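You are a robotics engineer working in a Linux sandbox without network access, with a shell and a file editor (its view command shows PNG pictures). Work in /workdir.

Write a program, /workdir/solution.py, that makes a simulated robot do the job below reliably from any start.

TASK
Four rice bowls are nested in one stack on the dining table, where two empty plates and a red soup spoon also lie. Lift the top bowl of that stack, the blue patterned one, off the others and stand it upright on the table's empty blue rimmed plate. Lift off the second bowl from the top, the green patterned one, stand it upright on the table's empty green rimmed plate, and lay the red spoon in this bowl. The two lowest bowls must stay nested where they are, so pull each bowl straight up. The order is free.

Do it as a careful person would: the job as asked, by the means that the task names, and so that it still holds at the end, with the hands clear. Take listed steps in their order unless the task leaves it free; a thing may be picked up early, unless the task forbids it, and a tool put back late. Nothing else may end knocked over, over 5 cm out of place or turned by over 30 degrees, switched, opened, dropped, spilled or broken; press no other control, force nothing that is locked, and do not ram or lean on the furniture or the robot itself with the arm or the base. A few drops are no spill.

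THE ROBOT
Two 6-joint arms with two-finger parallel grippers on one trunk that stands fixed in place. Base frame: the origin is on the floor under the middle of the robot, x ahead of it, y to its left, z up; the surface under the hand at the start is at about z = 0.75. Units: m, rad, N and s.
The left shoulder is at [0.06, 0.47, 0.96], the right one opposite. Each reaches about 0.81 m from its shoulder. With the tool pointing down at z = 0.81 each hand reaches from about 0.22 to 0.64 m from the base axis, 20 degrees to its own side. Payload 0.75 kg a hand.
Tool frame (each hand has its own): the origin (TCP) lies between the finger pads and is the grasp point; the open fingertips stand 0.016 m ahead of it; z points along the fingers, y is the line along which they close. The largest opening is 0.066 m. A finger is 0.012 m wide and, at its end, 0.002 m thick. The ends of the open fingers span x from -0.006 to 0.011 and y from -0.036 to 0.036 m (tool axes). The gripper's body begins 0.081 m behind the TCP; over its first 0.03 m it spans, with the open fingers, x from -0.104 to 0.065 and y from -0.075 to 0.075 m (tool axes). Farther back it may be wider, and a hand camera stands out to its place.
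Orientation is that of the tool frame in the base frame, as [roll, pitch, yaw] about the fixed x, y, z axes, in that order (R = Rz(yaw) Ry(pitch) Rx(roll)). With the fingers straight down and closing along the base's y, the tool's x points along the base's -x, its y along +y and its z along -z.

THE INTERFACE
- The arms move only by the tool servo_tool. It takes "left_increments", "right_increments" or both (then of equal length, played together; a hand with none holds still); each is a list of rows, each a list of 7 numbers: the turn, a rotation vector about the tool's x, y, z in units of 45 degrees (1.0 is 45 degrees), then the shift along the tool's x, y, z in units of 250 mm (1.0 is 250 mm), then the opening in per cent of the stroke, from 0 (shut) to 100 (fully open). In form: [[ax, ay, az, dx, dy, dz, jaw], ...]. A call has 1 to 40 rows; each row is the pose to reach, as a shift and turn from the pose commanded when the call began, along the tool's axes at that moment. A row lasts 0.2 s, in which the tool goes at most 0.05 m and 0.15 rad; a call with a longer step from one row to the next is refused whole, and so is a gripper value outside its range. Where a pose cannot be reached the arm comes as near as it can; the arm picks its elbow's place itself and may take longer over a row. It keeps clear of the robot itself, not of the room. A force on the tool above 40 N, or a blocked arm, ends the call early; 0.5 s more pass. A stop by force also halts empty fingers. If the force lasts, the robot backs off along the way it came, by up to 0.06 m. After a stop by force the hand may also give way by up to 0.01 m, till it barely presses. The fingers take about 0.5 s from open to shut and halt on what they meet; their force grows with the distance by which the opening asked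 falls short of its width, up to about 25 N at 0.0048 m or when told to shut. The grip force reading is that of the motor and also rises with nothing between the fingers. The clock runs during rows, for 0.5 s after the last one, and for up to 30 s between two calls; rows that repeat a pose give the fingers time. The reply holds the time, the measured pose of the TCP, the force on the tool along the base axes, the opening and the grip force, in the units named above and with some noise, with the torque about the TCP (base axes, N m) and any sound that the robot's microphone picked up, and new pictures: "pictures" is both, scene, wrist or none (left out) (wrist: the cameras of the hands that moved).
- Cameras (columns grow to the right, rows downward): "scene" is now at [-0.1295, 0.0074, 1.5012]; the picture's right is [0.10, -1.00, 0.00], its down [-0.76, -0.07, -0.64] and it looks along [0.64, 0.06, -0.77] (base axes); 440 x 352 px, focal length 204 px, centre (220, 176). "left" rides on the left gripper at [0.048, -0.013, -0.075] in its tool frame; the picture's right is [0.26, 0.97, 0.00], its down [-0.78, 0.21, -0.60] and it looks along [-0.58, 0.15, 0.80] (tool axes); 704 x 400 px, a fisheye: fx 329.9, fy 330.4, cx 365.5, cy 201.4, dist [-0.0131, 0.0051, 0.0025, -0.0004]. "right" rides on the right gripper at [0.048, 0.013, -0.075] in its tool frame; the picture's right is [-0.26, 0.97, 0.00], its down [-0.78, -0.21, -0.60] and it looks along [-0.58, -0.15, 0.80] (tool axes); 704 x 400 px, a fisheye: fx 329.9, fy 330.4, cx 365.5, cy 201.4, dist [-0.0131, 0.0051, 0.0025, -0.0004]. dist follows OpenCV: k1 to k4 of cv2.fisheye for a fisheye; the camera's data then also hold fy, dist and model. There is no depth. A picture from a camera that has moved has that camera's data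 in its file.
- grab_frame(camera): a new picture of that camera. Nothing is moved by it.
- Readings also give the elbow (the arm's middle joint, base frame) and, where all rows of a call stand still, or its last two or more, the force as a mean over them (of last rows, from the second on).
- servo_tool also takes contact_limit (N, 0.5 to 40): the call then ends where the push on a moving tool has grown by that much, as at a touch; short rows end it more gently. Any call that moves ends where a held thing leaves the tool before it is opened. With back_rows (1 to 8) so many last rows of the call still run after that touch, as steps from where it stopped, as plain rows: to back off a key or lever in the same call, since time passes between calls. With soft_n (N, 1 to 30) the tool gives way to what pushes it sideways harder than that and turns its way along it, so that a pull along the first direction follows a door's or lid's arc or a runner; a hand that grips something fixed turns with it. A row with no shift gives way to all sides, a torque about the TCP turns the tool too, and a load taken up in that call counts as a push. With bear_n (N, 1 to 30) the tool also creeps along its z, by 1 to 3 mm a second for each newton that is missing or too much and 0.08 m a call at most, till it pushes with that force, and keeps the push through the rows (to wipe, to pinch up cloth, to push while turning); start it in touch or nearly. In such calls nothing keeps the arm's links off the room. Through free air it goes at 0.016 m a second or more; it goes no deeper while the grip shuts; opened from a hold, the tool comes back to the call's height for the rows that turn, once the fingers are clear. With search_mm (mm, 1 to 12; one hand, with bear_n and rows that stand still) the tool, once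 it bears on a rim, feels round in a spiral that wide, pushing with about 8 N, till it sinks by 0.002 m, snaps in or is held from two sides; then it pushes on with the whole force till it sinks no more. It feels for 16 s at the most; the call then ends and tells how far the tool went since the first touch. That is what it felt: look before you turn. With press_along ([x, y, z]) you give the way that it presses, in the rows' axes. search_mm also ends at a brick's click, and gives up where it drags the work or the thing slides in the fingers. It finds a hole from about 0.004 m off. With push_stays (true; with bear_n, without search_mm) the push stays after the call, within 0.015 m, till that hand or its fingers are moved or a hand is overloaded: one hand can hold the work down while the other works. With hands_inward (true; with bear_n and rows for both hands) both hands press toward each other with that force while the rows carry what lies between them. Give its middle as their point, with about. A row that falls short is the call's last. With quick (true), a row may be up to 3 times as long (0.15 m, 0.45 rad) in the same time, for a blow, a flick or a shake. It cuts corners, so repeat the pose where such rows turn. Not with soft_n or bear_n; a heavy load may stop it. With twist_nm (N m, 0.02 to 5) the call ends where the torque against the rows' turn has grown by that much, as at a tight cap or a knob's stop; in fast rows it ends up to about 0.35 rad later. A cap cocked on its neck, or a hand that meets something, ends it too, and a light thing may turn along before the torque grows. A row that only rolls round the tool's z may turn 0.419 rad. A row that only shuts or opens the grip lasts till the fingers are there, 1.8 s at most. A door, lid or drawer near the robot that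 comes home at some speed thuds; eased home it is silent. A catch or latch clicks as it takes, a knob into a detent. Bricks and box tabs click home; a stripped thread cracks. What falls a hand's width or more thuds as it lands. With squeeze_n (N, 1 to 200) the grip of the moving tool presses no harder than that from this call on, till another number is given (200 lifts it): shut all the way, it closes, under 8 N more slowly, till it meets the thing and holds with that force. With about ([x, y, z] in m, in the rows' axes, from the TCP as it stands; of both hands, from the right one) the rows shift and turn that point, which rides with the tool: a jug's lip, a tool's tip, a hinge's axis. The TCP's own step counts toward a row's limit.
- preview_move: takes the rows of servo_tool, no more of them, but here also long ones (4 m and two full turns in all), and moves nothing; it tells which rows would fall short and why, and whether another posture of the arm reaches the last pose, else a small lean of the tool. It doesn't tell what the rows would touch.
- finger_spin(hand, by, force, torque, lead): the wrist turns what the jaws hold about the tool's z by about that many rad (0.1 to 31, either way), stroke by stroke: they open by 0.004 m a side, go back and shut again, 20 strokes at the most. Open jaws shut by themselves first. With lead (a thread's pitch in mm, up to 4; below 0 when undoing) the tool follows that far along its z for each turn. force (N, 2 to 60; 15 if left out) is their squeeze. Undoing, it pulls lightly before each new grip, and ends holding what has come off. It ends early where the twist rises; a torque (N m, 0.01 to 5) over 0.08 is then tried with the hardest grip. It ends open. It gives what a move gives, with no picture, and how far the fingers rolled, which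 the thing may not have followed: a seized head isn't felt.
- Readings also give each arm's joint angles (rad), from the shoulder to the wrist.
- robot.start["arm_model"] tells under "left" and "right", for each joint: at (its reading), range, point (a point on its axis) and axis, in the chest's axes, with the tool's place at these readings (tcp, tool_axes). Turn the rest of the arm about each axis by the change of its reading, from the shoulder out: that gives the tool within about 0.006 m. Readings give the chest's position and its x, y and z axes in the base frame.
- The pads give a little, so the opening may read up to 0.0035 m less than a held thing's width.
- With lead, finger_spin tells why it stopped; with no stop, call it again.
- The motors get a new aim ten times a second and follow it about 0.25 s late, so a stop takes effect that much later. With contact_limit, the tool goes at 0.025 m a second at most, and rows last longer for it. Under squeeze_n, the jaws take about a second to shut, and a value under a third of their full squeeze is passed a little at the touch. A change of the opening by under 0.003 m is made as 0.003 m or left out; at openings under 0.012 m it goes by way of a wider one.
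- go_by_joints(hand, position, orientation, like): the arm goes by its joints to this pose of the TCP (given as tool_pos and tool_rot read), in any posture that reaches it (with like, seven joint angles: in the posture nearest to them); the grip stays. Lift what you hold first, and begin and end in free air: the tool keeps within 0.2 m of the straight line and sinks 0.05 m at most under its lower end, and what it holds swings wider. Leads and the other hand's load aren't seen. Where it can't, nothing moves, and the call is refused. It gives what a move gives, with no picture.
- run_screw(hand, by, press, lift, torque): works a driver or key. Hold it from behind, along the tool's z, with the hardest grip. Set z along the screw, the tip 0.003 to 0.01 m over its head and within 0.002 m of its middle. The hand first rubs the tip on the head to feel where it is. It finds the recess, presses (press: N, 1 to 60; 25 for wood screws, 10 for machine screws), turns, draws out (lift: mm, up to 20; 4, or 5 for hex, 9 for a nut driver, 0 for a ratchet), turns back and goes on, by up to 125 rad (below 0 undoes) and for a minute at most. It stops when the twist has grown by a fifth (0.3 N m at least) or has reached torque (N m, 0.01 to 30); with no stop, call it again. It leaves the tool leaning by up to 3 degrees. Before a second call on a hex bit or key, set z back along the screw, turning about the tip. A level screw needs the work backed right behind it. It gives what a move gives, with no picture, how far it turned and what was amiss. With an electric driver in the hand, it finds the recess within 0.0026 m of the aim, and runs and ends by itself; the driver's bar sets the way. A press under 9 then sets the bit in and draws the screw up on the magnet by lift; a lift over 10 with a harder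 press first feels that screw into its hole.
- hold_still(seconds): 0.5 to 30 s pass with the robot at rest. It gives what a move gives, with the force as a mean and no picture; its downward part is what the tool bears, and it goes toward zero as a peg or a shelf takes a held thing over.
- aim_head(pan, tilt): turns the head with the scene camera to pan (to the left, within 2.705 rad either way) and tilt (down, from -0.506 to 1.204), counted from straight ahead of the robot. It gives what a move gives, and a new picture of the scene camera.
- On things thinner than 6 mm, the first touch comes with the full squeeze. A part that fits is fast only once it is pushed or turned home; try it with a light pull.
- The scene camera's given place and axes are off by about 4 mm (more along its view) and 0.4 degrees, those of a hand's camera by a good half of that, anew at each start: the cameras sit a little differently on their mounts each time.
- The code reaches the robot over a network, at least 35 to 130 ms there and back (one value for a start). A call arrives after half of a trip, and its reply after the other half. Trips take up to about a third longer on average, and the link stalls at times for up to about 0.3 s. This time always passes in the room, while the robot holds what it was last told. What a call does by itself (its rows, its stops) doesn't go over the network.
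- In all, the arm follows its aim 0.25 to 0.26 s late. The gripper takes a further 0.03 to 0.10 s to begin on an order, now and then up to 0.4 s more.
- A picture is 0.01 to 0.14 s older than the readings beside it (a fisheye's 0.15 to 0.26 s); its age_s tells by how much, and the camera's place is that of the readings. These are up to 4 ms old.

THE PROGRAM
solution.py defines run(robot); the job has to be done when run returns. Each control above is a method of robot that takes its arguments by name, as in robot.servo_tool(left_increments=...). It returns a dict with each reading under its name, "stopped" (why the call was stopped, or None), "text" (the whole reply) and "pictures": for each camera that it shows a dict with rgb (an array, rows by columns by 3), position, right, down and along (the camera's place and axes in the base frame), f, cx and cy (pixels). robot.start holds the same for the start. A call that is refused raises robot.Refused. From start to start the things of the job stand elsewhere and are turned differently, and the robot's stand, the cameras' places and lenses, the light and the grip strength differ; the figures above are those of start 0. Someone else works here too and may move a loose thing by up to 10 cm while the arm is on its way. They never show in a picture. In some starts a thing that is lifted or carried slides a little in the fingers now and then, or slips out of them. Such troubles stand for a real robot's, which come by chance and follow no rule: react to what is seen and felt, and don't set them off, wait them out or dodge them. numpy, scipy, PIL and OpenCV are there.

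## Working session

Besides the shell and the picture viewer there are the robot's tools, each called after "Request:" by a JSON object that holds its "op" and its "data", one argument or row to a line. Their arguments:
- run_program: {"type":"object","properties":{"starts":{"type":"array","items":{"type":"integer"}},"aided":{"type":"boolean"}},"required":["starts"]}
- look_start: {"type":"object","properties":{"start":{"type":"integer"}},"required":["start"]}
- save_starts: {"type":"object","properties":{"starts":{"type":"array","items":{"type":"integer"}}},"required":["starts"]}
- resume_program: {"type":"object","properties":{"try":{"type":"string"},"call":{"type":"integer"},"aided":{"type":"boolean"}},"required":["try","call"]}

Start 0 reads:
time: 0.0
left_tool_pos: [0.3164, 0.1595, 1.0763]
left_tool_rot: [3.131, -0.007, -3.141]
left_wrist_force: [-1.1, -0.4, -0.8]
left_wrist_torque: [-0.02, 0.02, -0.02]
left_opening: 0.066
left_gripper_force: 0.1
left_joint angles: [0.881, 0.161, 0.0, 1.312, 0.0, 1.681, 0.88]
left_elbow: [0.1279, 0.3882, 1.2469]
right_tool_pos: [0.3437, -0.0852, 1.0354]
right_tool_rot: [-3.129, -0.009, -3.14]
right_wrist_force: [-0.3, 0.8, 1.3]
right_wrist_torque: [-0.02, 0.05, 0.04]
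right_opening: 0.066
right_gripper_force: 0.0
right_joint angles: [0.935, 0.442, 0.0, 1.03, 0.0, 1.684, 0.934]
right_elbow: [0.168, -0.3232, 1.2062]
chest position: [-0.0001, -0.0001, 0.9601]
chest axes: [[1.0, 0.0004, 0.0], [-0.0004, 1.0, 0.0], [0.0, 0.0, 1.0]]
head pan, tilt: [0.096, 0.873]
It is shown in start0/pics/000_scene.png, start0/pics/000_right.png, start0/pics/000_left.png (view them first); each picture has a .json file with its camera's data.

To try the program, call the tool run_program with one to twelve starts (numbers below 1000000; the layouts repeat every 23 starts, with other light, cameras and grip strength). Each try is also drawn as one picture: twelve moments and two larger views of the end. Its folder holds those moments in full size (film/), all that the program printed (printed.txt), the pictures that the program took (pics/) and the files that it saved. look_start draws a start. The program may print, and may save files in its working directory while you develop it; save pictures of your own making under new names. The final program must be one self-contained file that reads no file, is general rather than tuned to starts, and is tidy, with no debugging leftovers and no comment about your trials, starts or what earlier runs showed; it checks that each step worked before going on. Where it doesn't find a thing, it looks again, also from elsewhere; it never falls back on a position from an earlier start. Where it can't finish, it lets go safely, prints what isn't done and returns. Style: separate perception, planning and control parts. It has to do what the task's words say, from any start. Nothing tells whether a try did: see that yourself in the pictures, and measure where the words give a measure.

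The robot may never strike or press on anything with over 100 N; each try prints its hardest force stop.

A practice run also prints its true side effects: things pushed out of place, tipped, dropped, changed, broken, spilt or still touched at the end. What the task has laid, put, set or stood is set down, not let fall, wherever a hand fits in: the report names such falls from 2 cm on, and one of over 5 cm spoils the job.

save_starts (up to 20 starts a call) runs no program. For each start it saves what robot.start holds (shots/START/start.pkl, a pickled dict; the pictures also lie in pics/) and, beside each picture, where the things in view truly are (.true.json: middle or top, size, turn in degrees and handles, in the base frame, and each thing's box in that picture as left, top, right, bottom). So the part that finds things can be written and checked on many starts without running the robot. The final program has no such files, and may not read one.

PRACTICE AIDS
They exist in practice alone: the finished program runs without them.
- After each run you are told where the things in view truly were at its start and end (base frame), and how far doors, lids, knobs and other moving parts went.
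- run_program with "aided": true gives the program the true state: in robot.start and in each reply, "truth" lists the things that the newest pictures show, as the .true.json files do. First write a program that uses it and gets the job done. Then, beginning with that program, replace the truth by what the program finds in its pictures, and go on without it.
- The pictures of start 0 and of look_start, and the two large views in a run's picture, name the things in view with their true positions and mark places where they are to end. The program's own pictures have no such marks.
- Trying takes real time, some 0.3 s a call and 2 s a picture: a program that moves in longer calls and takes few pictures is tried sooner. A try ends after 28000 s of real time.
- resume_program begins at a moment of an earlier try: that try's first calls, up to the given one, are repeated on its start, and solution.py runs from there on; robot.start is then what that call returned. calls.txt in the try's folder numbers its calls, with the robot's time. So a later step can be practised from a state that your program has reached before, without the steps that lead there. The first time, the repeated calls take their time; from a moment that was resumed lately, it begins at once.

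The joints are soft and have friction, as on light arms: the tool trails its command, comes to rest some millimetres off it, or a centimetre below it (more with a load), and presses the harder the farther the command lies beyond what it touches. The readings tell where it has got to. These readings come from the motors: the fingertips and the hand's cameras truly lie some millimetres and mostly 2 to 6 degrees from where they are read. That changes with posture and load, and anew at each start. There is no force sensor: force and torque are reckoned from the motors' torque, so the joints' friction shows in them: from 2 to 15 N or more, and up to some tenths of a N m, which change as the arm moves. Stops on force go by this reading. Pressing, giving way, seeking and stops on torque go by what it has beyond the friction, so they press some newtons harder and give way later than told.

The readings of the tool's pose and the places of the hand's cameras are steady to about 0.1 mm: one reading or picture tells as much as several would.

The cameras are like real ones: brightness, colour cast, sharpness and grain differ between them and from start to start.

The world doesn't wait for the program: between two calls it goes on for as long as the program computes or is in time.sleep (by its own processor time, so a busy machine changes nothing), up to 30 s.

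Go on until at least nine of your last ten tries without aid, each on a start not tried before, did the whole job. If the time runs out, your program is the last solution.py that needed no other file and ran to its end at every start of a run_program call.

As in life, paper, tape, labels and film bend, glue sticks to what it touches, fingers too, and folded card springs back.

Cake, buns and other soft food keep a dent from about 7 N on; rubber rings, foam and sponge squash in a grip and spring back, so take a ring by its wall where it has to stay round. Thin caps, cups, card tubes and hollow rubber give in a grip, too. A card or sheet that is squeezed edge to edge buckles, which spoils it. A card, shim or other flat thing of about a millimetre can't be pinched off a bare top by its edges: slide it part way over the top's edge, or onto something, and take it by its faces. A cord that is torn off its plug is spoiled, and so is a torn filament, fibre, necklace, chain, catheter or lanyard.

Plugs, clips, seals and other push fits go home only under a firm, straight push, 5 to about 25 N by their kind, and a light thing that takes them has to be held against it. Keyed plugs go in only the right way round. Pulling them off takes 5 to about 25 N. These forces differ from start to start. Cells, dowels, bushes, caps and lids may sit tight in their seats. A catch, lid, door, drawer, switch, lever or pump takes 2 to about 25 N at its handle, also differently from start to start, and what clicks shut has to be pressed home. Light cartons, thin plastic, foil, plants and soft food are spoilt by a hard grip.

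```bash
cd /workdir && ls -laR . | head -50 && cat start0/pics/*.json && nproc && free -g && python3 -c "import cv2, scipy, numpy; print(cv2.__version__, scipy.__version__, numpy.__version__)"
```

```text
.:
total 16
drwxr-xr-x  4 agent agent 4096 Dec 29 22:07 .
drwxr-xr-x 22 root  root  4096 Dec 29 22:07 ..
drwxr-xr-x  2 agent agent 4096 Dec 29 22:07 pics
drwxr-xr-x  3 agent agent 4096 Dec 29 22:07 start0

./pics:
total 8
drwxr-xr-x 2 agent agent 4096 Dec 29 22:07 .
drwxr-xr-x 4 agent agent 4096 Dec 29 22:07 ..

./start0:
total 12
drwxr-xr-x 3 agent agent 4096 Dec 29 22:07 .
drwxr-xr-x 4 agent agent 4096 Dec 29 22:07 ..
drwxr-xr-x 2 agent agent 4096 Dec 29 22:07 pics

./start0/pics:
total 1032
drwxr-xr-x 2 agent agent   4096 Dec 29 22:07 .
drwxr-xr-x 3 agent agent   4096 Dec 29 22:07 ..
-rw-r--r-- 1 agent agent    272 Jan  1  1970 000_left.json
-rw-r--r-- 1 agent agent 376577 Jan  1  1970 000_left.png
-rw-r--r-- 1 agent agent    277 Jan  1  1970 000_right.json
-rw-r--r-- 1 agent agent 385278 Jan  1  1970 000_right.png
-rw-r--r-- 1 agent agent    198 Jan  1  1970 000_scene.json
-rw-r--r-- 1 agent agent 270024 Jan  1  1970 000_scene.png
{"position": [0.2682, 0.1461, 1.1508], "right": [-0.2557, 0.9667, 0.0113], "down": [0.7787, 0.199, 0.595], "along": [0.5729, 0.161, -0.8037], "f": 329.9, "cx": 365.5, "cy": 201.4, "fy": 330.4, "dist": [-0.0131, 0.0051, 0.0025, -0.0004], "model": "fisheye", "age_s": 0.211}{"position": [0.2961, -0.0713, 1.1099], "right": [0.2541, 0.967, -0.0134], "down": [0.7805, -0.1968, 0.5934], "along": [0.5712, -0.1613, -0.8048], "f": 329.9, "cx": 365.5, "cy": 201.4, "fy": 330.4, "dist": [-0.0131, 0.0051, 0.0025, -0.0004], "model": "fisheye", "age_s": 0.175}{"position": [-0.1295, 0.0074, 1.5012], "right": [0.0965, -0.9953, 0.0], "down": [-0.7622, -0.0739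, -0.6431], "along": [0.6401, 0.062, -0.7657], "f": 203.5, "cx": 220.0, "cy": 176.0, "age_s": 0.024}2
               total        used        free      shared  buff/cache   available
Mem:               3           0           3           0           0           3
Swap:              0           0           0
4.12.0 1.16.1 2.3.5
```

View /workdir/start0/pics/000_scene.png

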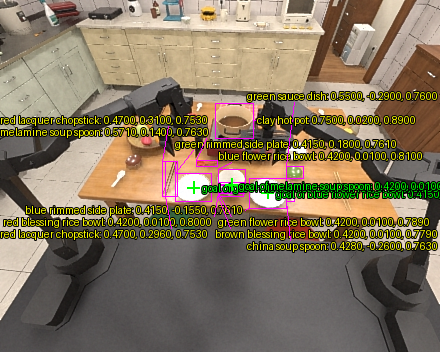

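View /workdir/start0/pics/000_right.png

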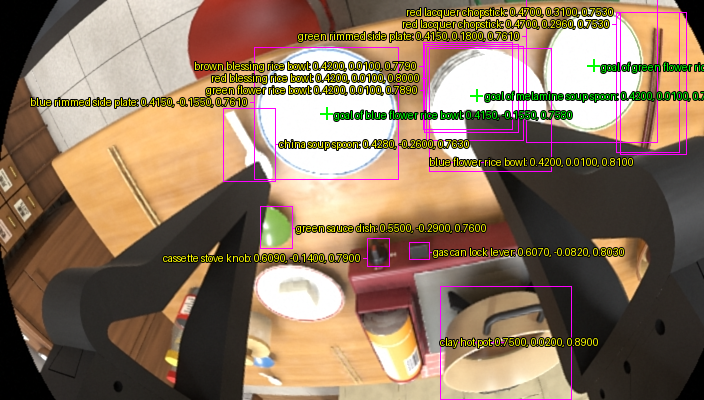

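View /workdir/start0/pics/000_left.png

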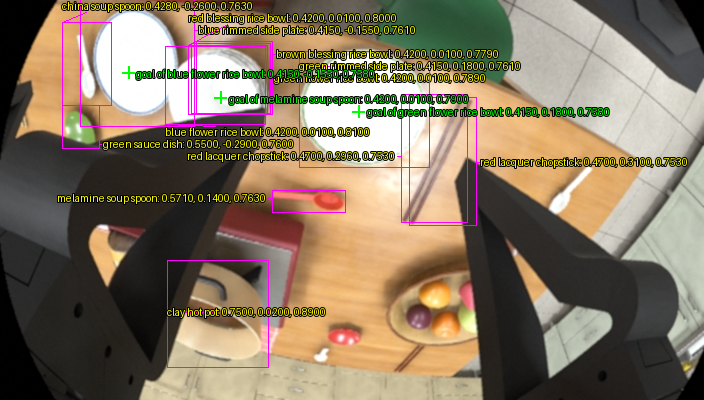

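Request:
{"op": "save_starts", "data": {
  "starts": [0,1,2,3,4,5,6,7,8,9,10,11,12,13,14,15,16,17,18,19]
}}

```text
shots/0: start.pkl, pics/000_scene.true.json, pics/000_right.true.json, pics/000_left.true.json
shots/1: start.pkl, pics/000_scene.true.json, pics/000_right.true.json, pics/000_left.true.json
shots/2: start.pkl, pics/000_scene.true.json, pics/000_right.true.json, pics/000_left.true.json
shots/3: start.pkl, pics/000_scene.true.json, pics/000_right.true.json, pics/000_left.true.json
shots/4: start.pkl, pics/000_scene.true.json, pics/000_right.true.json, pics/000_left.true.json
shots/5: start.pkl, pics/000_scene.true.json, pics/000_right.true.json, pics/000_left.true.json
shots/6: start.pkl, pics/000_scene.true.json, pics/000_right.true.json, pics/000_left.true.json
shots/7: start.pkl, pics/000_scene.true.json, pics/000_right.true.json, pics/000_left.true.json
shots/8: start.pkl, pics/000_scene.true.json, pics/000_right.true.json, pics/000_left.true.json
shots/9: start.pkl, pics/000_scene.true.json, pics/000_right.true.json, pics/000_left.true.json
shots/10: start.pkl, pics/000_scene.true.json, pics/000_right.true.json, pics/000_left.true.json
shots/11: start.pkl, pics/000_scene.true.json, pics/000_right.true.json, pics/000_left.true.json
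shots/12: start.pkl, pics/000_scene.true.json, pics/000_right.true.json, pics/000_left.true.json
shots/13: start.pkl, pics/000_scene.true.json, pics/000_right.true.json, pics/000_left.true.json
shots/14: start.pkl, pics/000_scene.true.json, pics/000_right.true.json, pics/000_left.true.json
shots/15: start.pkl, pics/000_scene.true.json, pics/000_right.true.json, pics/000_left.true.json
shots/16: start.pkl, pics/000_scene.true.json, pics/000_right.true.json, pics/000_left.true.json
shots/17: start.pkl, pics/000_scene.true.json, pics/000_right.true.json, pics/000_left.true.json
shots/18: start.pkl, pics/000_scene.true.json, pics/000_right.true.json, pics/000_left.true.json
shots/19: start.pkl, pics/000_scene.true.json, pics/000_right.true.json, pics/000_left.true.json
```

Request:
{"op": "save_starts", "data": {
  "starts": [20,21,22,23,24,25,26,27,28,29,30,31,32,33,34,35,36,37,38,39]
}}

```text
shots/20: start.pkl, pics/000_scene.true.json, pics/000_right.true.json, pics/000_left.true.json
shots/21: start.pkl, pics/000_scene.true.json, pics/000_right.true.json, pics/000_left.true.json
shots/22: start.pkl, pics/000_scene.true.json, pics/000_right.true.json, pics/000_left.true.json
shots/23: start.pkl, pics/000_scene.true.json, pics/000_right.true.json, pics/000_left.true.json
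shots/24: start.pkl, pics/000_scene.true.json, pics/000_right.true.json, pics/000_left.true.json
shots/25: start.pkl, pics/000_scene.true.json, pics/000_right.true.json, pics/000_left.true.json
shots/26: start.pkl, pics/000_scene.true.json, pics/000_right.true.json, pics/000_left.true.json
shots/27: start.pkl, pics/000_scene.true.json, pics/000_right.true.json, pics/000_left.true.json
shots/28: start.pkl, pics/000_scene.true.json, pics/000_right.true.json, pics/000_left.true.json
shots/29: start.pkl, pics/000_scene.true.json, pics/000_right.true.json, pics/000_left.true.json
shots/30: start.pkl, pics/000_scene.true.json, pics/000_right.true.json, pics/000_left.true.json
shots/31: start.pkl, pics/000_scene.true.json, pics/000_right.true.json, pics/000_left.true.json
shots/32: start.pkl, pics/000_scene.true.json, pics/000_right.true.json, pics/000_left.true.json
shots/33: start.pkl, pics/000_scene.true.json, pics/000_right.true.json, pics/000_left.true.json
shots/34: start.pkl, pics/000_scene.true.json, pics/000_right.true.json, pics/000_left.true.json
shots/35: start.pkl, pics/000_scene.true.json, pics/000_right.true.json, pics/000_left.true.json
shots/36: start.pkl, pics/000_scene.true.json, pics/000_right.true.json, pics/000_left.true.json
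shots/37: start.pkl, pics/000_scene.true.json, pics/000_right.true.json, pics/000_left.true.json
shots/38: start.pkl, pics/000_scene.true.json, pics/000_right.true.json, pics/000_left.true.json
shots/39: start.pkl, pics/000_scene.true.json, pics/000_right.true.json, pics/000_left.true.json
```

```bash
cd /workdir && ls -R shots/0 && cat shots/0/pics/000_scene.true.json && python3 -c "
import pickle
d=pickle.load(open('shots/0/start.pkl','rb'))
for k,v in d.items():
    if k=='pictures':
        for c,p in v.items():
            print(c,{a:(b if a!='rgb' else (b.shape,b.dtype)) for a,b in p.items()})
    else: print(k,repr(v))
"
```

```text
shots/0:
pics
start.pkl

shots/0/pics:
000_left.json
000_left.png
000_left.true.json
000_right.json
000_right.png
000_right.true.json
000_scene.json
000_scene.png
000_scene.true.json
{"time_s": 0.0, "things": [{"name": "blue flower rice bowl", "centre": [0.42, 0.01, 0.81], "size": [0.114, 0.114, 0.057], "yaw": 90.0, "tilt": 0, "foot_top_z": [0.782, 0.839], "box": [218, 169, 245, 190]}, {"name": "blue rimmed side plate", "centre": [0.415, -0.155, 0.761], "size": [0.16, 0.16, 0.021], "yaw": 90.0, "tilt": 0, "foot_top_z": [0.75, 0.771], "box": [249, 178, 286, 208]}, {"name": "green flower rice bowl", "centre": [0.42, 0.01, 0.789], "size": [0.114, 0.114, 0.057], "yaw": 90.0, "tilt": 0, "foot_top_z": [0.76, 0.818], "box": [218, 184, 244, 193]}, {"name": "green rimmed side plate", "centre": [0.415, 0.18, 0.761], "size": [0.16, 0.16, 0.021], "yaw": 90.0, "tilt": 0, "foot_top_z": [0.75, 0.771], "box": [175, 173, 211, 201]}, {"name": "melamine soup spoon", "centre": [0.571, 0.14, 0.763], "size": [0.105, 0.028, 0.025], "yaw": -90.0, "tilt": 0, "foot_top_z": [0.75, 0.775], "box": [196, 160, 217, 166]}, {"name": "red blessing rice bowl", "centre":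 [0.42, 0.01, 0.8], "size": [0.114, 0.114, 0.057], "yaw": 90.0, "tilt": 0, "foot_top_z": [0.771, 0.828], "box": [218, 182, 244, 192]}, {"name": "brown blessing rice bowl", "centre": [0.42, 0.01, 0.779], "size": [0.114, 0.114, 0.057], "yaw": 90.0, "tilt": 0, "foot_top_z": [0.75, 0.807], "box": [218, 185, 243, 196]}, {"name": "china soup spoon", "centre": [0.428, -0.26, 0.763], "size": [0.105, 0.028, 0.025], "yaw": -180.0, "tilt": 0, "foot_top_z": [0.75, 0.775], "box": [286, 183, 294, 201]}, {"name": "gas can lock lever", "centre": [0.607, -0.082, 0.803], "handles": [[0.605, -0.082, 0.807]], "moves": "slides", "axis": [0.0, 0.0, -1.0], "now": 0.0, "shut_open": [0.0, 0.025]}, {"name": "cassette stove knob", "centre": [0.609, -0.14, 0.79], "handles": [[0.601, -0.14, 0.79]], "moves": "turns", "axis": [-1.0, 0.0, 0.0], "pivot": [0.62, -0.14, 0.79], "now": 0.0, "shut_open": [0.0, 160.0]}, {"name": "red lacquer chopstick", "centre": [0.47, 0.296, 0.753], "size": [0.22, 0.006, 0.006], "yaw": -180.0, "tilt": 0, "foot_top_z": [0.75, 0.756], "box": [165, 161, 177, 196]}, {"name": "red lacquer chopstick", "centre": [0.47, 0.31, 0.753], "size": [0.22, 0.006, 0.006], "yaw": -180.0, "tilt": 0, "foot_top_z": [0.75, 0.756], "box": [162, 161, 175, 196]}, {"name": "green sauce dish", "centre": [0.55, -0.29, 0.76], "size": [0.08, 0.069, 0.02], "yaw": 90.0, "tilt": 0, "foot_top_z": [0.75, 0.77], "box": [286, 166, 303, 178]}, {"name": "clay hot pot", "centre": [0.75, 0.02, 0.89], "size": [0.27, 0.19, 0.075], "yaw": -180.0, "tilt": 0, "foot_top_z": [0.852, 0.927], "handles": [[0.623, 0.02, 0.915], [0.877, 0.02, 0.915]], "box": [215, 103, 253, 138]}]}stopped None
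text 'time: 0.0\nleft_tool_pos: [0.3164, 0.1595, 1.0763]\nleft_tool_rot: [3.131, -0.007, -3.141]\nleft_wrist_force: [-1.1, -0.4, -0.8]\nleft_wrist_torque: [-0.02, 0.02, -0.02]\nleft_opening: 0.066\nleft_gripper_force: 0.1\nleft_joint angles: [0.881, 0.161, 0.0, 1.312, 0.0, 1.681, 0.88]\nleft_elbow: [0.1279, 0.3882, 1.2469]\nright_tool_pos: [0.3437, -0.0852, 1.0354]\nright_tool_rot: [-3.129, -0.009, -3.14]\nright_wrist_force: [-0.3, 0.8, 1.3]\nright_wrist_torque: [-0.02, 0.05, 0.04]\nright_opening: 0.066\nright_gripper_force: 0.0\nright_joint angles: [0.935, 0.442, 0.0, 1.03, 0.0, 1.684, 0.934]\nright_elbow: [0.168, -0.3232, 1.2062]\nchest position: [-0.0001, -0.0001, 0.9601]\nchest axes: [[1.0, 0.0004, 0.0], [-0.0004, 1.0, 0.0], [0.0, 0.0, 1.0]]\nhead pan, tilt: [0.096, 0.873]'
time 0.0
left_tool_pos [0.3164, 0.1595, 1.0763]
left_tool_rot [3.131, -0.007, -3.141]
left_wrist_force [-1.1, -0.4, -0.8]
left_wrist_torque [-0.02, 0.02, -0.02]
left_opening 0.066
left_gripper_force 0.1
left_joint angles [0.881, 0.161, 0.0, 1.312, 0.0, 1.681, 0.88]
left_elbow [0.1279, 0.3882, 1.2469]
right_tool_pos [0.3437, -0.0852, 1.0354]
right_tool_rot [-3.129, -0.009, -3.14]
right_wrist_force [-0.3, 0.8, 1.3]
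right_wrist_torque [-0.02, 0.05, 0.04]
right_opening 0.066
right_gripper_force 0.0
right_joint angles [0.935, 0.442, 0.0, 1.03, 0.0, 1.684, 0.934]
right_elbow [0.168, -0.3232, 1.2062]
chest position [-0.0001, -0.0001, 0.9601]
chest axes [[1.0, 0.0004, 0.0], [-0.0004, 1.0, 0.0], [0.0, 0.0, 1.0]]
head pan, tilt [0.096, 0.873]
scene {'position': array([-0.1295,  0.0074,  1.5012]), 'right': array([ 0.0965, -0.9953,  0.    ]), 'down': array([-0.7622, -0.0739, -0.6431]), 'along': array([ 0.6401,  0.062 , -0.7657]), 'f': 203.5, 'cx': 220.0, 'cy': 176.0, 'age_s': 0.024, 'rgb': ((352, 440, 3), dtype('uint8'))}
right {'position': array([ 0.2961, -0.0713,  1.1099]), 'right': array([ 0.2541,  0.967 , -0.0134]), 'down': array([ 0.7805, -0.1968,  0.5934]), 'along': array([ 0.5712, -0.1613, -0.8048]), 'f': 329.9, 'cx': 365.5, 'cy': 201.4, 'fy': 330.4, 'dist': array([-0.0131,  0.0051,  0.0025, -0.0004]), 'model': 'fisheye', 'age_s': 0.175, 'rgb': ((400, 704, 3), dtype('uint8'))}
left {'position': array([0.2682, 0.1461, 1.1508]), 'right': array([-0.2557,  0.9667,  0.0113]), 'down': array([0.7787, 0.199 , 0.595 ]), 'along': array([ 0.5729,  0.161 , -0.8037]), 'f': 329.9, 'cx': 365.5, 'cy': 201.4, 'fy': 330.4, 'dist': array([-0.0131,  0.0051,  0.0025, -0.0004]), 'model': 'fisheye', 'age_s': 0.211, 'rgb': ((400, 704, 3), dtype('uint8'))}
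arm_model {'left': {'at': [0.88139, 0.1604, 0.0, 1.31231, -0.00087, 1.68093, 0.88], 'range': [[-3.05433, 3.05433], [-1.81514, 1.22173], [0.0, 0.0], [0.03491, 3.10669], [-3.05433, 3.05433], [-1.8326, 2.19911], [-3.05433, 3.05433]], 'point': [[0.06, 0.47, -0.048], [0.06, 0.47, 0.0], [0.06, 0.47, 0.0], [0.1279, 0.3877, 0.2866], [0.2545, 0.2341, 0.3062], [0.3178, 0.1573, 0.316], [0.3171, 0.1583, 0.2113]], 'axis': [[0.0, 0.0, -1.0], [0.7716, 0.6361, 0.0], [0.0, 0.0, 0.0], [0.7716, 0.6361, 0.0], [-0.633, 0.7679, -0.0979], [0.7716, 0.6362, 0.0009], [0.0069, -0.0098, 0.9999]], 'slides': [False, False, False, False, False, False, False], 'tcp': [0.3165, 0.1592, 0.1163], 'tool_axes': [[-1.0, 0.0005, 0.0062], [0.0006, 1.0, 0.0098], [-0.0062, 0.0098, -0.9999]]}, 'right': {'at': [0.93532, 0.44227, 0.0, 1.03027, 0.0, 1.68477, 0.93323], 'range': [[-3.05433, 3.05433], [-1.81514, 1.22173], [0.0, 0.0], [0.03491, 3.10669], [-3.05433, 3.05433], [-1.8326, 2.19911], [-3.05433, 3.05433]], 'point': [[0.06, -0.47, -0.0481], [0.06, -0.47, 0.0], [0.06, -0.47, 0.0], [0.1682, -0.3233, 0.2456], [0.2863, -0.1632, 0.2652], [0.3454, -0.0831, 0.275], [0.3444, -0.0844, 0.1703]], 'axis': [[0.0, 0.0, 1.0], [-0.8048, 0.5935, 0.0], [0.0, 0.0, 0.0], [-0.8048, 0.5935, 0.0], [0.5907, 0.8009, 0.098], [-0.8048, 0.5935, 0.0], [-0.0094, -0.0128, -0.9999]], 'slides': [False, False, False, False, False, False, False], 'tcp': [0.3436, -0.0856, 0.0753], 'tool_axes': [[-1.0, -0.0014, 0.0087], [-0.0015, 0.9999, -0.0127], [-0.0087, -0.0128, -0.9999]]}}
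```

```bash
cd /workdir && mkdir -p dev && cat > dev/common.py <<'E'
import pickle, json, numpy as np, cv2
def load(s):
    return pickle.load(open(f'/workdir/shots/{s}/start.pkl','rb'))
def truth(s):
    T={}
    for c in ['scene','left','right']:
        for t in json.load(open(f'/workdir/shots/{s}/pics/000_{c}.true.json'))['things']:
            T.setdefault(t['name'],t)
    return T
E
cd dev && python3 -c "
from common import *
import collections
names=collections.Counter()
for s in range(40):
    T=truth(s); d=load(s)
    names.update(T.keys())
    def f(n):
        t=T.get(n)
        return '%s %s %.0f'%(t['centre'],t['size'],t['yaw']) if t else None
    print(s,'B',f('blue flower rice bowl'),'\n   bp',f('blue rimmed side plate'),'gp',f('green rimmed side plate'),'\n   sp',f('melamine soup spoon'), [ (n[:5],T[n]['foot_top_z']) for n in T if 'rice bowl' in n])
print(names)
"
```

```text
0 B [0.42, 0.01, 0.81] [0.114, 0.114, 0.057] 90 
   bp [0.415, -0.155, 0.761] [0.16, 0.16, 0.021] 90 gp [0.415, 0.18, 0.761] [0.16, 0.16, 0.021] 90 
   sp [0.571, 0.14, 0.763] [0.105, 0.028, 0.025] -90 [('blue ', [0.782, 0.839]), ('green', [0.76, 0.818]), ('red b', [0.771, 0.828]), ('brown', [0.75, 0.807])]
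1 B [0.47, 0.06, 0.81] [0.114, 0.114, 0.057] 90 
   bp [0.465, -0.105, 0.761] [0.16, 0.16, 0.021] 90 gp [0.441, 0.248, 0.761] [0.16, 0.16, 0.021] 89 
   sp [0.594, 0.074, 0.763] [0.105, 0.028, 0.025] 174 [('blue ', [0.781, 0.839]), ('green', [0.76, 0.818]), ('red b', [0.771, 0.828]), ('brown', [0.75, 0.807])]
2 B [0.42, 0.01, 0.81] [0.114, 0.114, 0.057] 90 
   bp [0.415, -0.155, 0.761] [0.16, 0.16, 0.021] 90 gp [0.415, 0.18, 0.761] [0.16, 0.16, 0.021] 90 
   sp [0.542, 0.058, 0.763] [0.105, 0.028, 0.025] -87 [('blue ', [0.781, 0.839]), ('green', [0.76, 0.818]), ('red b', [0.771, 0.828]), ('brown', [0.75, 0.807])]
3 B [0.37, 0.01, 0.81] [0.114, 0.114, 0.057] 90 
   bp [0.365, -0.155, 0.761] [0.16, 0.16, 0.021] 90 gp [0.355, 0.196, 0.761] [0.16, 0.16, 0.021] 87 
   sp [0.511, 0.11, 0.763] [0.105, 0.028, 0.025] 106 [('blue ', [0.781, 0.839]), ('green', [0.76, 0.818]), ('red b', [0.771, 0.828]), ('brown', [0.75, 0.807])]
4 B [0.42, 0.01, 0.81] [0.114, 0.114, 0.057] 90 
   bp [0.439, -0.147, 0.761] [0.16, 0.16, 0.021] 4 gp [0.415, 0.18, 0.761] [0.16, 0.16, 0.021] 90 
   sp [0.561, 0.141, 0.763] [0.105, 0.028, 0.025] -56 [('blue ', [0.782, 0.839]), ('green', [0.76, 0.818]), ('red b', [0.771, 0.828]), ('brown', [0.75, 0.807])]
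5 B [0.42, 0.01, 0.81] [0.114, 0.114, 0.057] 90 
   bp [0.415, -0.155, 0.761] [0.16, 0.16, 0.021] 90 gp [0.447, 0.182, 0.761] [0.16, 0.16, 0.021] 83 
   sp [0.535, 0.012, 0.763] [0.105, 0.028, 0.025] -106 [('blue ', [0.782, 0.839]), ('green', [0.76, 0.818]), ('red b', [0.771, 0.828]), ('brown', [0.75, 0.807])]
6 B [0.42, 0.06, 0.81] [0.114, 0.114, 0.057] 89 
   bp [0.415, -0.105, 0.761] [0.16, 0.16, 0.021] 90 gp [0.415, 0.23, 0.761] [0.16, 0.16, 0.021] 90 
   sp [0.553, 0.216, 0.763] [0.105, 0.028, 0.025] 126 [('blue ', [0.782, 0.839]), ('green', [0.76, 0.818]), ('red b', [0.771, 0.828]), ('brown', [0.75, 0.807])]
7 B [0.42, 0.01, 0.81] [0.114, 0.114, 0.057] 90 
   bp [0.415, -0.155, 0.761] [0.16, 0.16, 0.021] 90 gp [0.407, 0.175, 0.761] [0.16, 0.16, 0.021] 98 
   sp [0.559, -0.027, 0.763] [0.105, 0.028, 0.025] -103 [('blue ', [0.781, 0.839]), ('green', [0.76, 0.818]), ('red b', [0.771, 0.828]), ('brown', [0.75, 0.807])]
8 B [0.42, 0.01, 0.81] [0.114, 0.114, 0.057] 90 
   bp [0.434, -0.142, 0.761] [0.16, 0.16, 0.021] -91 gp [0.415, 0.18, 0.761] [0.16, 0.16, 0.021] 90 
   sp [0.534, 0.084, 0.763] [0.105, 0.028, 0.025] -102 [('blue ', [0.782, 0.839]), ('green', [0.76, 0.818]), ('red b', [0.771, 0.828]), ('brown', [0.75, 0.807])]
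9 B [0.42, 0.06, 0.81] [0.114, 0.114, 0.057] 90 
   bp [0.415, -0.105, 0.761] [0.16, 0.16, 0.021] 90 gp [0.415, 0.23, 0.761] [0.16, 0.16, 0.021] 90 
   sp [0.534, 0.048, 0.763] [0.105, 0.028, 0.025] -114 [('blue ', [0.782, 0.839]), ('green', [0.76, 0.818]), ('red b', [0.771, 0.828]), ('brown', [0.75, 0.807])]
10 B [0.42, 0.06, 0.81] [0.114, 0.114, 0.057] 90 
   bp [0.415, -0.105, 0.761] [0.16, 0.16, 0.021] 90 gp [0.405, 0.226, 0.761] [0.16, 0.16, 0.021] 78 
   sp [0.539, 0.241, 0.763] [0.105, 0.028, 0.025] 93 [('blue ', [0.781, 0.839]), ('green', [0.76, 0.818]), ('red b', [0.771, 0.828]), ('brown', [0.75, 0.807])]
11 B [0.37, 0.01, 0.81] [0.114, 0.114, 0.057] 90 
   bp [0.365, -0.155, 0.761] [0.16, 0.16, 0.021] 90 gp [0.365, 0.18, 0.761] [0.16, 0.16, 0.021] 90 
   sp [0.512, 0.08, 0.763] [0.105, 0.028, 0.025] 75 [('blue ', [0.782, 0.839]), ('green', [0.76, 0.818]), ('red b', [0.771, 0.828]), ('brown', [0.75, 0.807])]
12 B [0.42, 0.01, 0.81] [0.114, 0.114, 0.057] 90 
   bp [0.499, -0.142, 0.761] [0.16, 0.16, 0.021] 2 gp [0.415, 0.18, 0.761] [0.16, 0.16, 0.021] 90 
   sp [0.596, 0.201, 0.763] [0.105, 0.028, 0.025] -27 [('blue ', [0.782, 0.839]), ('green', [0.76, 0.818]), ('red b', [0.771, 0.828]), ('brown', [0.75, 0.807])]
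13 B [0.47, 0.06, 0.81] [0.114, 0.114, 0.057] 89 
   bp [0.465, -0.105, 0.761] [0.16, 0.16, 0.021] 90 gp [0.465, 0.23, 0.761] [0.16, 0.16, 0.021] 90 
   sp [0.609, 0.121, 0.763] [0.105, 0.028, 0.025] 84 [('blue ', [0.782, 0.839]), ('green', [0.761, 0.818]), ('red b', [0.771, 0.828]), ('brown', [0.75, 0.807])]
14 B [0.42, 0.06, 0.81] [0.114, 0.114, 0.057] 89 
   bp [0.415, -0.105, 0.761] [0.16, 0.16, 0.021] 90 gp [0.472, 0.223, 0.761] [0.16, 0.16, 0.021] -97 
   sp [0.566, 0.021, 0.763] [0.105, 0.028, 0.025] 102 [('blue ', [0.782, 0.839]), ('green', [0.76, 0.818]), ('red b', [0.771, 0.828]), ('brown', [0.75, 0.807])]
15 B [0.47, 0.01, 0.81] [0.114, 0.114, 0.057] 90 
   bp [0.465, -0.155, 0.761] [0.16, 0.16, 0.021] 90 gp [0.465, 0.18, 0.761] [0.16, 0.16, 0.021] 90 
   sp [0.63, 0.219, 0.763] [0.105, 0.028, 0.025] 23 [('blue ', [0.782, 0.839]), ('green', [0.76, 0.818]), ('red b', [0.771, 0.828]), ('brown', [0.75, 0.807])]
16 B [0.42, 0.01, 0.81] [0.114, 0.114, 0.057] 90 
   bp [0.415, -0.155, 0.761] [0.16, 0.16, 0.021] 90 gp [0.415, 0.18, 0.761] [0.16, 0.16, 0.021] 90 
   sp [0.53, 0.083, 0.763] [0.105, 0.028, 0.025] -81 [('blue ', [0.782, 0.839]), ('green', [0.76, 0.818]), ('red b', [0.771, 0.828]), ('brown', [0.75, 0.807])]
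17 B [0.37, 0.01, 0.81] [0.114, 0.114, 0.057] 90 
   bp [0.365, -0.155, 0.761] [0.16, 0.16, 0.021] 90 gp [0.365, 0.18, 0.761] [0.16, 0.16, 0.021] 90 
   sp [0.497, -0.01, 0.763] [0.105, 0.028, 0.025] -58 [('blue ', [0.781, 0.839]), ('green', [0.76, 0.818]), ('red b', [0.771, 0.828]), ('brown', [0.75, 0.807])]
18 B [0.37, 0.01, 0.81] [0.114, 0.114, 0.057] 89 
   bp [0.365, -0.155, 0.761] [0.16, 0.16, 0.021] 90 gp [0.361, 0.183, 0.761] [0.16, 0.16, 0.021] -99 
   sp [0.489, -0.058, 0.763] [0.105, 0.028, 0.025] -95 [('blue ', [0.782, 0.839]), ('green', [0.76, 0.818]), ('red b', [0.771, 0.828]), ('brown', [0.75, 0.807])]
19 B [0.42, 0.01, 0.81] [0.114, 0.114, 0.057] 90 
   bp [0.415, -0.155, 0.761] [0.16, 0.16, 0.021] 90 gp [0.415, 0.18, 0.761] [0.16, 0.16, 0.021] 90 
   sp [0.544, -0.008, 0.763] [0.105, 0.028, 0.025] 39 [('blue ', [0.781, 0.839]), ('green', [0.76, 0.818]), ('red b', [0.771, 0.828]), ('brown', [0.75, 0.807])]
20 B [0.37, 0.01, 0.81] [0.114, 0.114, 0.057] 89 
   bp [0.365, -0.155, 0.761] [0.16, 0.16, 0.021] 90 gp [0.417, 0.167, 0.761] [0.16, 0.16, 0.021] -90 
   sp [0.535, 0.074, 0.763] [0.105, 0.028, 0.025] 89 [('blue ', [0.782, 0.839]), ('green', [0.76, 0.818]), ('red b', [0.771, 0.828]), ('brown', [0.75, 0.807])]
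21 B [0.42, 0.01, 0.81] [0.114, 0.114, 0.057] 90 
   bp [0.415, -0.155, 0.761] [0.16, 0.16, 0.021] 90 gp [0.415, 0.18, 0.761] [0.16, 0.16, 0.021] 90 
   sp [0.57, 0.126, 0.763] [0.105, 0.028, 0.025] 81 [('blue ', [0.782, 0.839]), ('green', [0.76, 0.818]), ('red b', [0.771, 0.828]), ('brown', [0.75, 0.807])]
22 B [0.37, -0.04, 0.81] [0.114, 0.114, 0.057] 90 
   bp [0.365, -0.205, 0.761] [0.16, 0.16, 0.021] 90 gp [0.377, 0.135, 0.761] [0.16, 0.16, 0.021] -175 
   sp [0.503, -0.059, 0.763] [0.105, 0.028, 0.025] -12 [('blue ', [0.781, 0.839]), ('green', [0.76, 0.818]), ('red b', [0.771, 0.828]), ('brown', [0.75, 0.807])]
23 B [0.42, 0.01, 0.81] [0.114, 0.114, 0.057] 90 
   bp [0.415, -0.155, 0.761] [0.16, 0.16, 0.021] 90 gp [0.415, 0.18, 0.761] [0.16, 0.16, 0.021] 90 
   sp [0.571, 0.139, 0.763] [0.105, 0.028, 0.025] -90 [('blue ', [0.782, 0.839]), ('green', [0.76, 0.818]), ('red b', [0.771, 0.828]), ('brown', [0.75, 0.807])]
24 B [0.47, 0.06, 0.81] [0.114, 0.114, 0.057] 89 
   bp [0.465, -0.105, 0.761] [0.16, 0.16, 0.021] 90 gp [0.441, 0.248, 0.761] [0.16, 0.16, 0.021] 89 
   sp [0.594, 0.074, 0.763] [0.105, 0.028, 0.025] 174 [('blue ', [0.782, 0.839]), ('green', [0.76, 0.818]), ('red b', [0.771, 0.828]), ('brown', [0.75, 0.807])]
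25 B [0.42, 0.01, 0.81] [0.114, 0.114, 0.057] 90 
   bp [0.415, -0.155, 0.761] [0.16, 0.16, 0.021] 90 gp [0.415, 0.18, 0.761] [0.16, 0.16, 0.021] 90 
   sp [0.542, 0.059, 0.763] [0.105, 0.028, 0.025] -87 [('blue ', [0.782, 0.839]), ('green', [0.761, 0.818]), ('red b', [0.771, 0.828]), ('brown', [0.75, 0.807])]
26 B [0.37, 0.01, 0.81] [0.114, 0.114, 0.057] 90 
   bp [0.365, -0.155, 0.761] [0.16, 0.16, 0.021] 90 gp [0.355, 0.196, 0.761] [0.16, 0.16, 0.021] 87 
   sp [0.511, 0.11, 0.763] [0.105, 0.028, 0.025] 106 [('blue ', [0.781, 0.839]), ('green', [0.76, 0.818]), ('red b', [0.771, 0.828]), ('brown', [0.75, 0.807])]
27 B [0.42, 0.01, 0.81] [0.114, 0.114, 0.057] 90 
   bp [0.439, -0.147, 0.761] [0.16, 0.16, 0.021] 4 gp [0.415, 0.18, 0.761] [0.16, 0.16, 0.021] 90 
   sp [0.561, 0.141, 0.763] [0.105, 0.028, 0.025] -56 [('blue ', [0.782, 0.839]), ('green', [0.76, 0.818]), ('red b', [0.771, 0.828]), ('brown', [0.75, 0.807])]
28 B [0.42, 0.01, 0.81] [0.114, 0.114, 0.057] 90 
   bp [0.415, -0.155, 0.761] [0.16, 0.16, 0.021] 90 gp [0.447, 0.182, 0.761] [0.16, 0.16, 0.021] 83 
   sp [0.535, 0.012, 0.763] [0.105, 0.028, 0.025] -106 [('blue ', [0.781, 0.839]), ('green', [0.76, 0.818]), ('red b', [0.771, 0.828]), ('brown', [0.75, 0.807])]
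29 B [0.42, 0.06, 0.81] [0.114, 0.114, 0.057] 90 
   bp [0.415, -0.105, 0.761] [0.16, 0.16, 0.021] 90 gp [0.415, 0.23, 0.761] [0.16, 0.16, 0.021] 90 
   sp [0.553, 0.217, 0.763] [0.105, 0.028, 0.025] 126 [('blue ', [0.781, 0.839]), ('green', [0.76, 0.818]), ('red b', [0.771, 0.828]), ('brown', [0.75, 0.807])]
30 B [0.42, 0.01, 0.81] [0.114, 0.114, 0.057] 90 
   bp [0.415, -0.155, 0.761] [0.16, 0.16, 0.021] 90 gp [0.407, 0.175, 0.761] [0.16, 0.16, 0.021] 98 
   sp [0.559, -0.028, 0.763] [0.105, 0.028, 0.025] -103 [('blue ', [0.781, 0.839]), ('green', [0.76, 0.818]), ('red b', [0.771, 0.828]), ('brown', [0.75, 0.807])]
31 B [0.42, 0.01, 0.81] [0.114, 0.114, 0.057] 90 
   bp [0.434, -0.142, 0.761] [0.16, 0.16, 0.021] -91 gp [0.415, 0.18, 0.761] [0.16, 0.16, 0.021] 90 
   sp [0.534, 0.085, 0.763] [0.105, 0.028, 0.025] -102 [('blue ', [0.782, 0.839]), ('green', [0.76, 0.818]), ('red b', [0.771, 0.828]), ('brown', [0.75, 0.807])]
32 B [0.42, 0.06, 0.81] [0.114, 0.114, 0.057] 90 
   bp [0.415, -0.105, 0.761] [0.16, 0.16, 0.021] 90 gp [0.415, 0.23, 0.761] [0.16, 0.16, 0.021] 90 
   sp [0.534, 0.048, 0.763] [0.105, 0.028, 0.025] -114 [('blue ', [0.781, 0.839]), ('green', [0.76, 0.818]), ('red b', [0.771, 0.828]), ('brown', [0.75, 0.807])]
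33 B [0.42, 0.06, 0.81] [0.114, 0.114, 0.057] 89 
   bp [0.415, -0.105, 0.761] [0.16, 0.16, 0.021] 90 gp [0.405, 0.226, 0.761] [0.16, 0.16, 0.021] 78 
   sp [0.539, 0.241, 0.763] [0.105, 0.028, 0.025] 93 [('blue ', [0.782, 0.839]), ('green', [0.76, 0.818]), ('red b', [0.771, 0.828]), ('brown', [0.75, 0.807])]
34 B [0.37, 0.01, 0.81] [0.114, 0.114, 0.057] 90 
   bp [0.365, -0.155, 0.761] [0.16, 0.16, 0.021] 90 gp [0.365, 0.18, 0.761] [0.16, 0.16, 0.021] 90 
   sp [0.512, 0.08, 0.763] [0.105, 0.028, 0.025] 75 [('blue ', [0.782, 0.839]), ('green', [0.76, 0.818]), ('red b', [0.771, 0.828]), ('brown', [0.75, 0.807])]
35 B [0.42, 0.01, 0.81] [0.114, 0.114, 0.057] 90 
   bp [0.499, -0.142, 0.761] [0.16, 0.16, 0.021] 2 gp [0.415, 0.18, 0.761] [0.16, 0.16, 0.021] 90 
   sp [0.596, 0.201, 0.763] [0.105, 0.028, 0.025] -27 [('blue ', [0.782, 0.839]), ('green', [0.76, 0.818]), ('red b', [0.771, 0.828]), ('brown', [0.75, 0.807])]
36 B [0.47, 0.06, 0.81] [0.114, 0.114, 0.057] 89 
   bp [0.465, -0.105, 0.761] [0.16, 0.16, 0.021] 90 gp [0.465, 0.23, 0.761] [0.16, 0.16, 0.021] 90 
   sp [0.609, 0.121, 0.763] [0.105, 0.028, 0.025] 84 [('blue ', [0.782, 0.839]), ('green', [0.76, 0.818]), ('red b', [0.771, 0.828]), ('brown', [0.75, 0.807])]
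37 B [0.42, 0.06, 0.81] [0.114, 0.114, 0.057] 90 
   bp [0.415, -0.105, 0.761] [0.16, 0.16, 0.021] 90 gp [0.472, 0.223, 0.761] [0.16, 0.16, 0.021] -97 
   sp [0.566, 0.021, 0.763] [0.105, 0.028, 0.025] 102 [('blue ', [0.782, 0.839]), ('green', [0.76, 0.818]), ('red b', [0.771, 0.828]), ('brown', [0.75, 0.807])]
38 B [0.47, 0.01, 0.81] [0.114, 0.114, 0.057] 90 
   bp [0.465, -0.155, 0.761] [0.16, 0.16, 0.021] 90 gp [0.465, 0.18, 0.761] [0.16, 0.16, 0.021] 90 
   sp [0.63, 0.219, 0.763] [0.105, 0.028, 0.025] 23 [('blue ', [0.781, 0.839]), ('green', [0.76, 0.818]), ('red b', [0.771, 0.828]), ('brown', [0.75, 0.807])]
39 B [0.42, 0.01, 0.81] [0.114, 0.114, 0.057] 90 
   bp [0.415, -0.155, 0.761] [0.16, 0.16, 0.021] 90 gp [0.415, 0.18, 0.761] [0.16, 0.16, 0.021] 90 
   sp [0.53, 0.083, 0.763] [0.105, 0.028, 0.025] -81 [('blue ', [0.782, 0.839]), ('green', [0.761, 0.818]), ('red b', [0.771, 0.828]), ('brown', [0.75, 0.807])]
Counter({'blue flower rice bowl': 40, 'blue rimmed side plate': 40, 'green flower rice bowl': 40, 'green rimmed side plate': 40, 'melamine soup spoon': 40, 'red blessing rice bowl': 40, 'brown blessing rice bowl': 40, 'china soup spoon': 40, 'gas can lock lever': 39, 'cassette stove knob': 38, 'red lacquer chopstick': 38, 'green sauce dish': 31, 'clay hot pot': 20, 'stove gas cartridge': 17, 'brown sauce dish': 6, 'cassette stove': 5, 'bamboo chopstick': 3})
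```

```bash
cd /workdir/dev && python3 -c "
from common import *
for k,rng in enumerate([range(0,12),range(12,24)]):
    ims=[]
    for s in rng:
        d=load(s); im=d['pictures']['scene']['rgb']
        c=cv2.resize(im[80:260,100:340],None,fx=2,fy=2,interpolation=cv2.INTER_CUBIC)
        cv2.putText(c,str(s),(5,20),0,0.7,(255,255,0),2)
        ims.append(c)
    M=np.vstack([np.hstack(ims[i*4:i*4+4]) for i in range(3)])
    cv2.imwrite(f'sc{k}.png',M[...,::-1])
for s in range(24):
    d=load(s); p=d['pictures']['scene']; print(s,p['position'],p['f'],p['rgb'].shape,d['head pan, tilt'],d['left_tool_pos'],d['right_tool_pos'],d['chest position'],d['pictures']['left']['f'])
"
```

```text
0 [-0.1295  0.0074  1.5012] 203.5 (352, 440, 3) [0.096, 0.873] [0.3164, 0.1595, 1.0763] [0.3437, -0.0852, 1.0354] [-0.0001, -0.0001, 0.9601] 329.9
1 [-0.14   -0.0019  1.4883] 174.0 (352, 440, 3) [-0.028, 1.051] [0.427, 0.2477, 0.9937] [0.2799, -0.0751, 1.0594] [-0.0001, -0.0, 0.96] 329.9
2 [-0.1396  0.0033  1.4887] 193.5 (352, 440, 3) [0.049, 1.044] [0.3797, 0.1752, 0.9928] [0.3372, -0.1085, 1.0442] [0.0001, -0.0002, 0.96] 329.9
3 [-0.1289  0.0043  1.5018] 221.2 (352, 440, 3) [0.054, 0.864] [0.316, 0.1616, 1.0959] [0.3282, -0.133, 1.0351] [-0.0002, 0.0, 0.9598] 329.9
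4 [-0.1294  0.0143  1.5027] 215.9 (352, 440, 3) [0.183, 0.852] [0.3052, 0.1802, 1.1139] [0.3329, -0.1204, 0.9936] [0.0002, 0.0001, 0.9602] 329.9
5 [-0.1271 -0.0208  1.5089] 174.3 (352, 440, 3) [-0.255, 0.777] [0.3255, 0.1387, 0.9937] [0.2661, -0.1147, 1.0732] [0.0001, 0.0001, 0.9598] 329.9
6 [-0.1372  0.009   1.4917] 186.2 (352, 440, 3) [0.127, 1.0] [0.348, 0.2325, 1.0872] [0.3477, -0.0646, 0.9909] [0.0, 0.0001, 0.9599] 329.9
7 [-0.1315 -0.0136  1.4996] 186.9 (352, 440, 3) [-0.176, 0.892] [0.2676, 0.1131, 1.0677] [0.3351, -0.1139, 0.9926] [-0.0001, -0.0, 0.96] 329.9
8 [-0.122  -0.0134  1.5157] 170.9 (352, 440, 3) [-0.155, 0.696] [0.2623, 0.1246, 1.0814] [0.3279, -0.1321, 1.0584] [0.0001, 0.0001, 0.9601] 329.9
9 [-0.1383  0.0248  1.4949] 185.3 (352, 440, 3) [0.346, 0.956] [0.3858, 0.2844, 1.0177] [0.3356, -0.1146, 1.0485] [-0.0002, 0.0001, 0.96] 329.9
10 [-0.1329  0.0086  1.4968] 197.2 (352, 440, 3) [0.117, 0.93] [0.2904, 0.204, 1.1158] [0.3446, -0.0821, 1.0194] [-0.0, 0.0001, 0.96] 329.9
11 [-0.1472  0.0141  1.4831] 172.7 (352, 440, 3) [0.232, 1.129] [0.3085, 0.1739, 1.1078] [0.3333, -0.1188, 1.038] [-0.0001, 0.0, 0.9601] 329.9
12 [-0.1245  0.0116  1.5103] 194.3 (352, 440, 3) [0.14, 0.759] [0.3081, 0.175, 1.0586] [0.3442, -0.0835, 1.0166] [0.0001, -0.0002, 0.9601] 329.9
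13 [-0.1205  0.0062  1.5171] 208.0 (352, 440, 3) [0.072, 0.679] [0.3529, 0.2248, 1.0779] [0.3366, -0.1095, 0.9931] [0.0002, -0.0001, 0.96] 329.9
14 [-0.1321  0.0056  1.4975] 186.1 (352, 440, 3) [0.073, 0.922] [0.312, 0.1683, 1.1097] [0.3398, -0.0973, 0.9917] [0.0, 0.0001, 0.96] 329.9
15 [-0.1401 -0.0141  1.4896] 212.7 (352, 440, 3) [-0.208, 1.031] [0.3722, 0.1912, 1.0187] [0.3451, -0.0774, 0.9921] [-0.0001, -0.0001, 0.96] 329.9
16 [-0.1448  0.0091  1.4843] 183.3 (352, 440, 3) [0.147, 1.112] [0.3037, 0.183, 1.1047] [0.2735, -0.0963, 1.0551] [0.0001, 0.0001, 0.9602] 329.9
17 [-0.1356 -0.0116  1.494 ] 207.1 (352, 440, 3) [-0.161, 0.969] [0.3189, 0.1541, 1.0345] [0.3335, -0.1193, 0.9931] [0.0003, 0.0001, 0.96] 329.9
18 [-0.1368  0.0133  1.4931] 213.3 (352, 440, 3) [0.187, 0.981] [0.3718, 0.1923, 1.0317] [0.2724, -0.1, 1.0628] [0.0001, -0.0001, 0.9601] 329.9
19 [-1.4000e-01 -1.1000e-03  1.4883e+00] 202.0 (352, 440, 3) [-0.016, 1.051] [0.3153, 0.1621, 1.0749] [0.3317, -0.1241, 1.0171] [0.0, 0.0001, 0.96] 329.9
20 [-0.1336 -0.0023  1.4954] 177.7 (352, 440, 3) [-0.03, 0.949] [0.312, 0.168, 1.0517] [0.3408, -0.0957, 0.9924] [-0.0001, 0.0, 0.96] 329.9
21 [-0.1224  0.003   1.5128] 190.5 (352, 440, 3) [0.035, 0.731] [0.3032, 0.1843, 1.0859] [0.3263, -0.1375, 1.0512] [0.0, 0.0001, 0.9601] 329.9
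22 [-0.1242  0.0115  1.5109] 171.2 (352, 440, 3) [0.138, 0.752] [0.3463, 0.0746, 0.9918] [0.3781, -0.1779, 0.9933] [0.0, 0.0001, 0.9599] 329.9
23 [-1.2410e-01 -3.0000e-04  1.5094e+00] 226.3 (352, 440, 3) [-0.003, 0.77] [0.3084, 0.1744, 1.1073] [0.2826, -0.0641, 1.0523] [-0.0, 0.0001, 0.9599] 329.9
```

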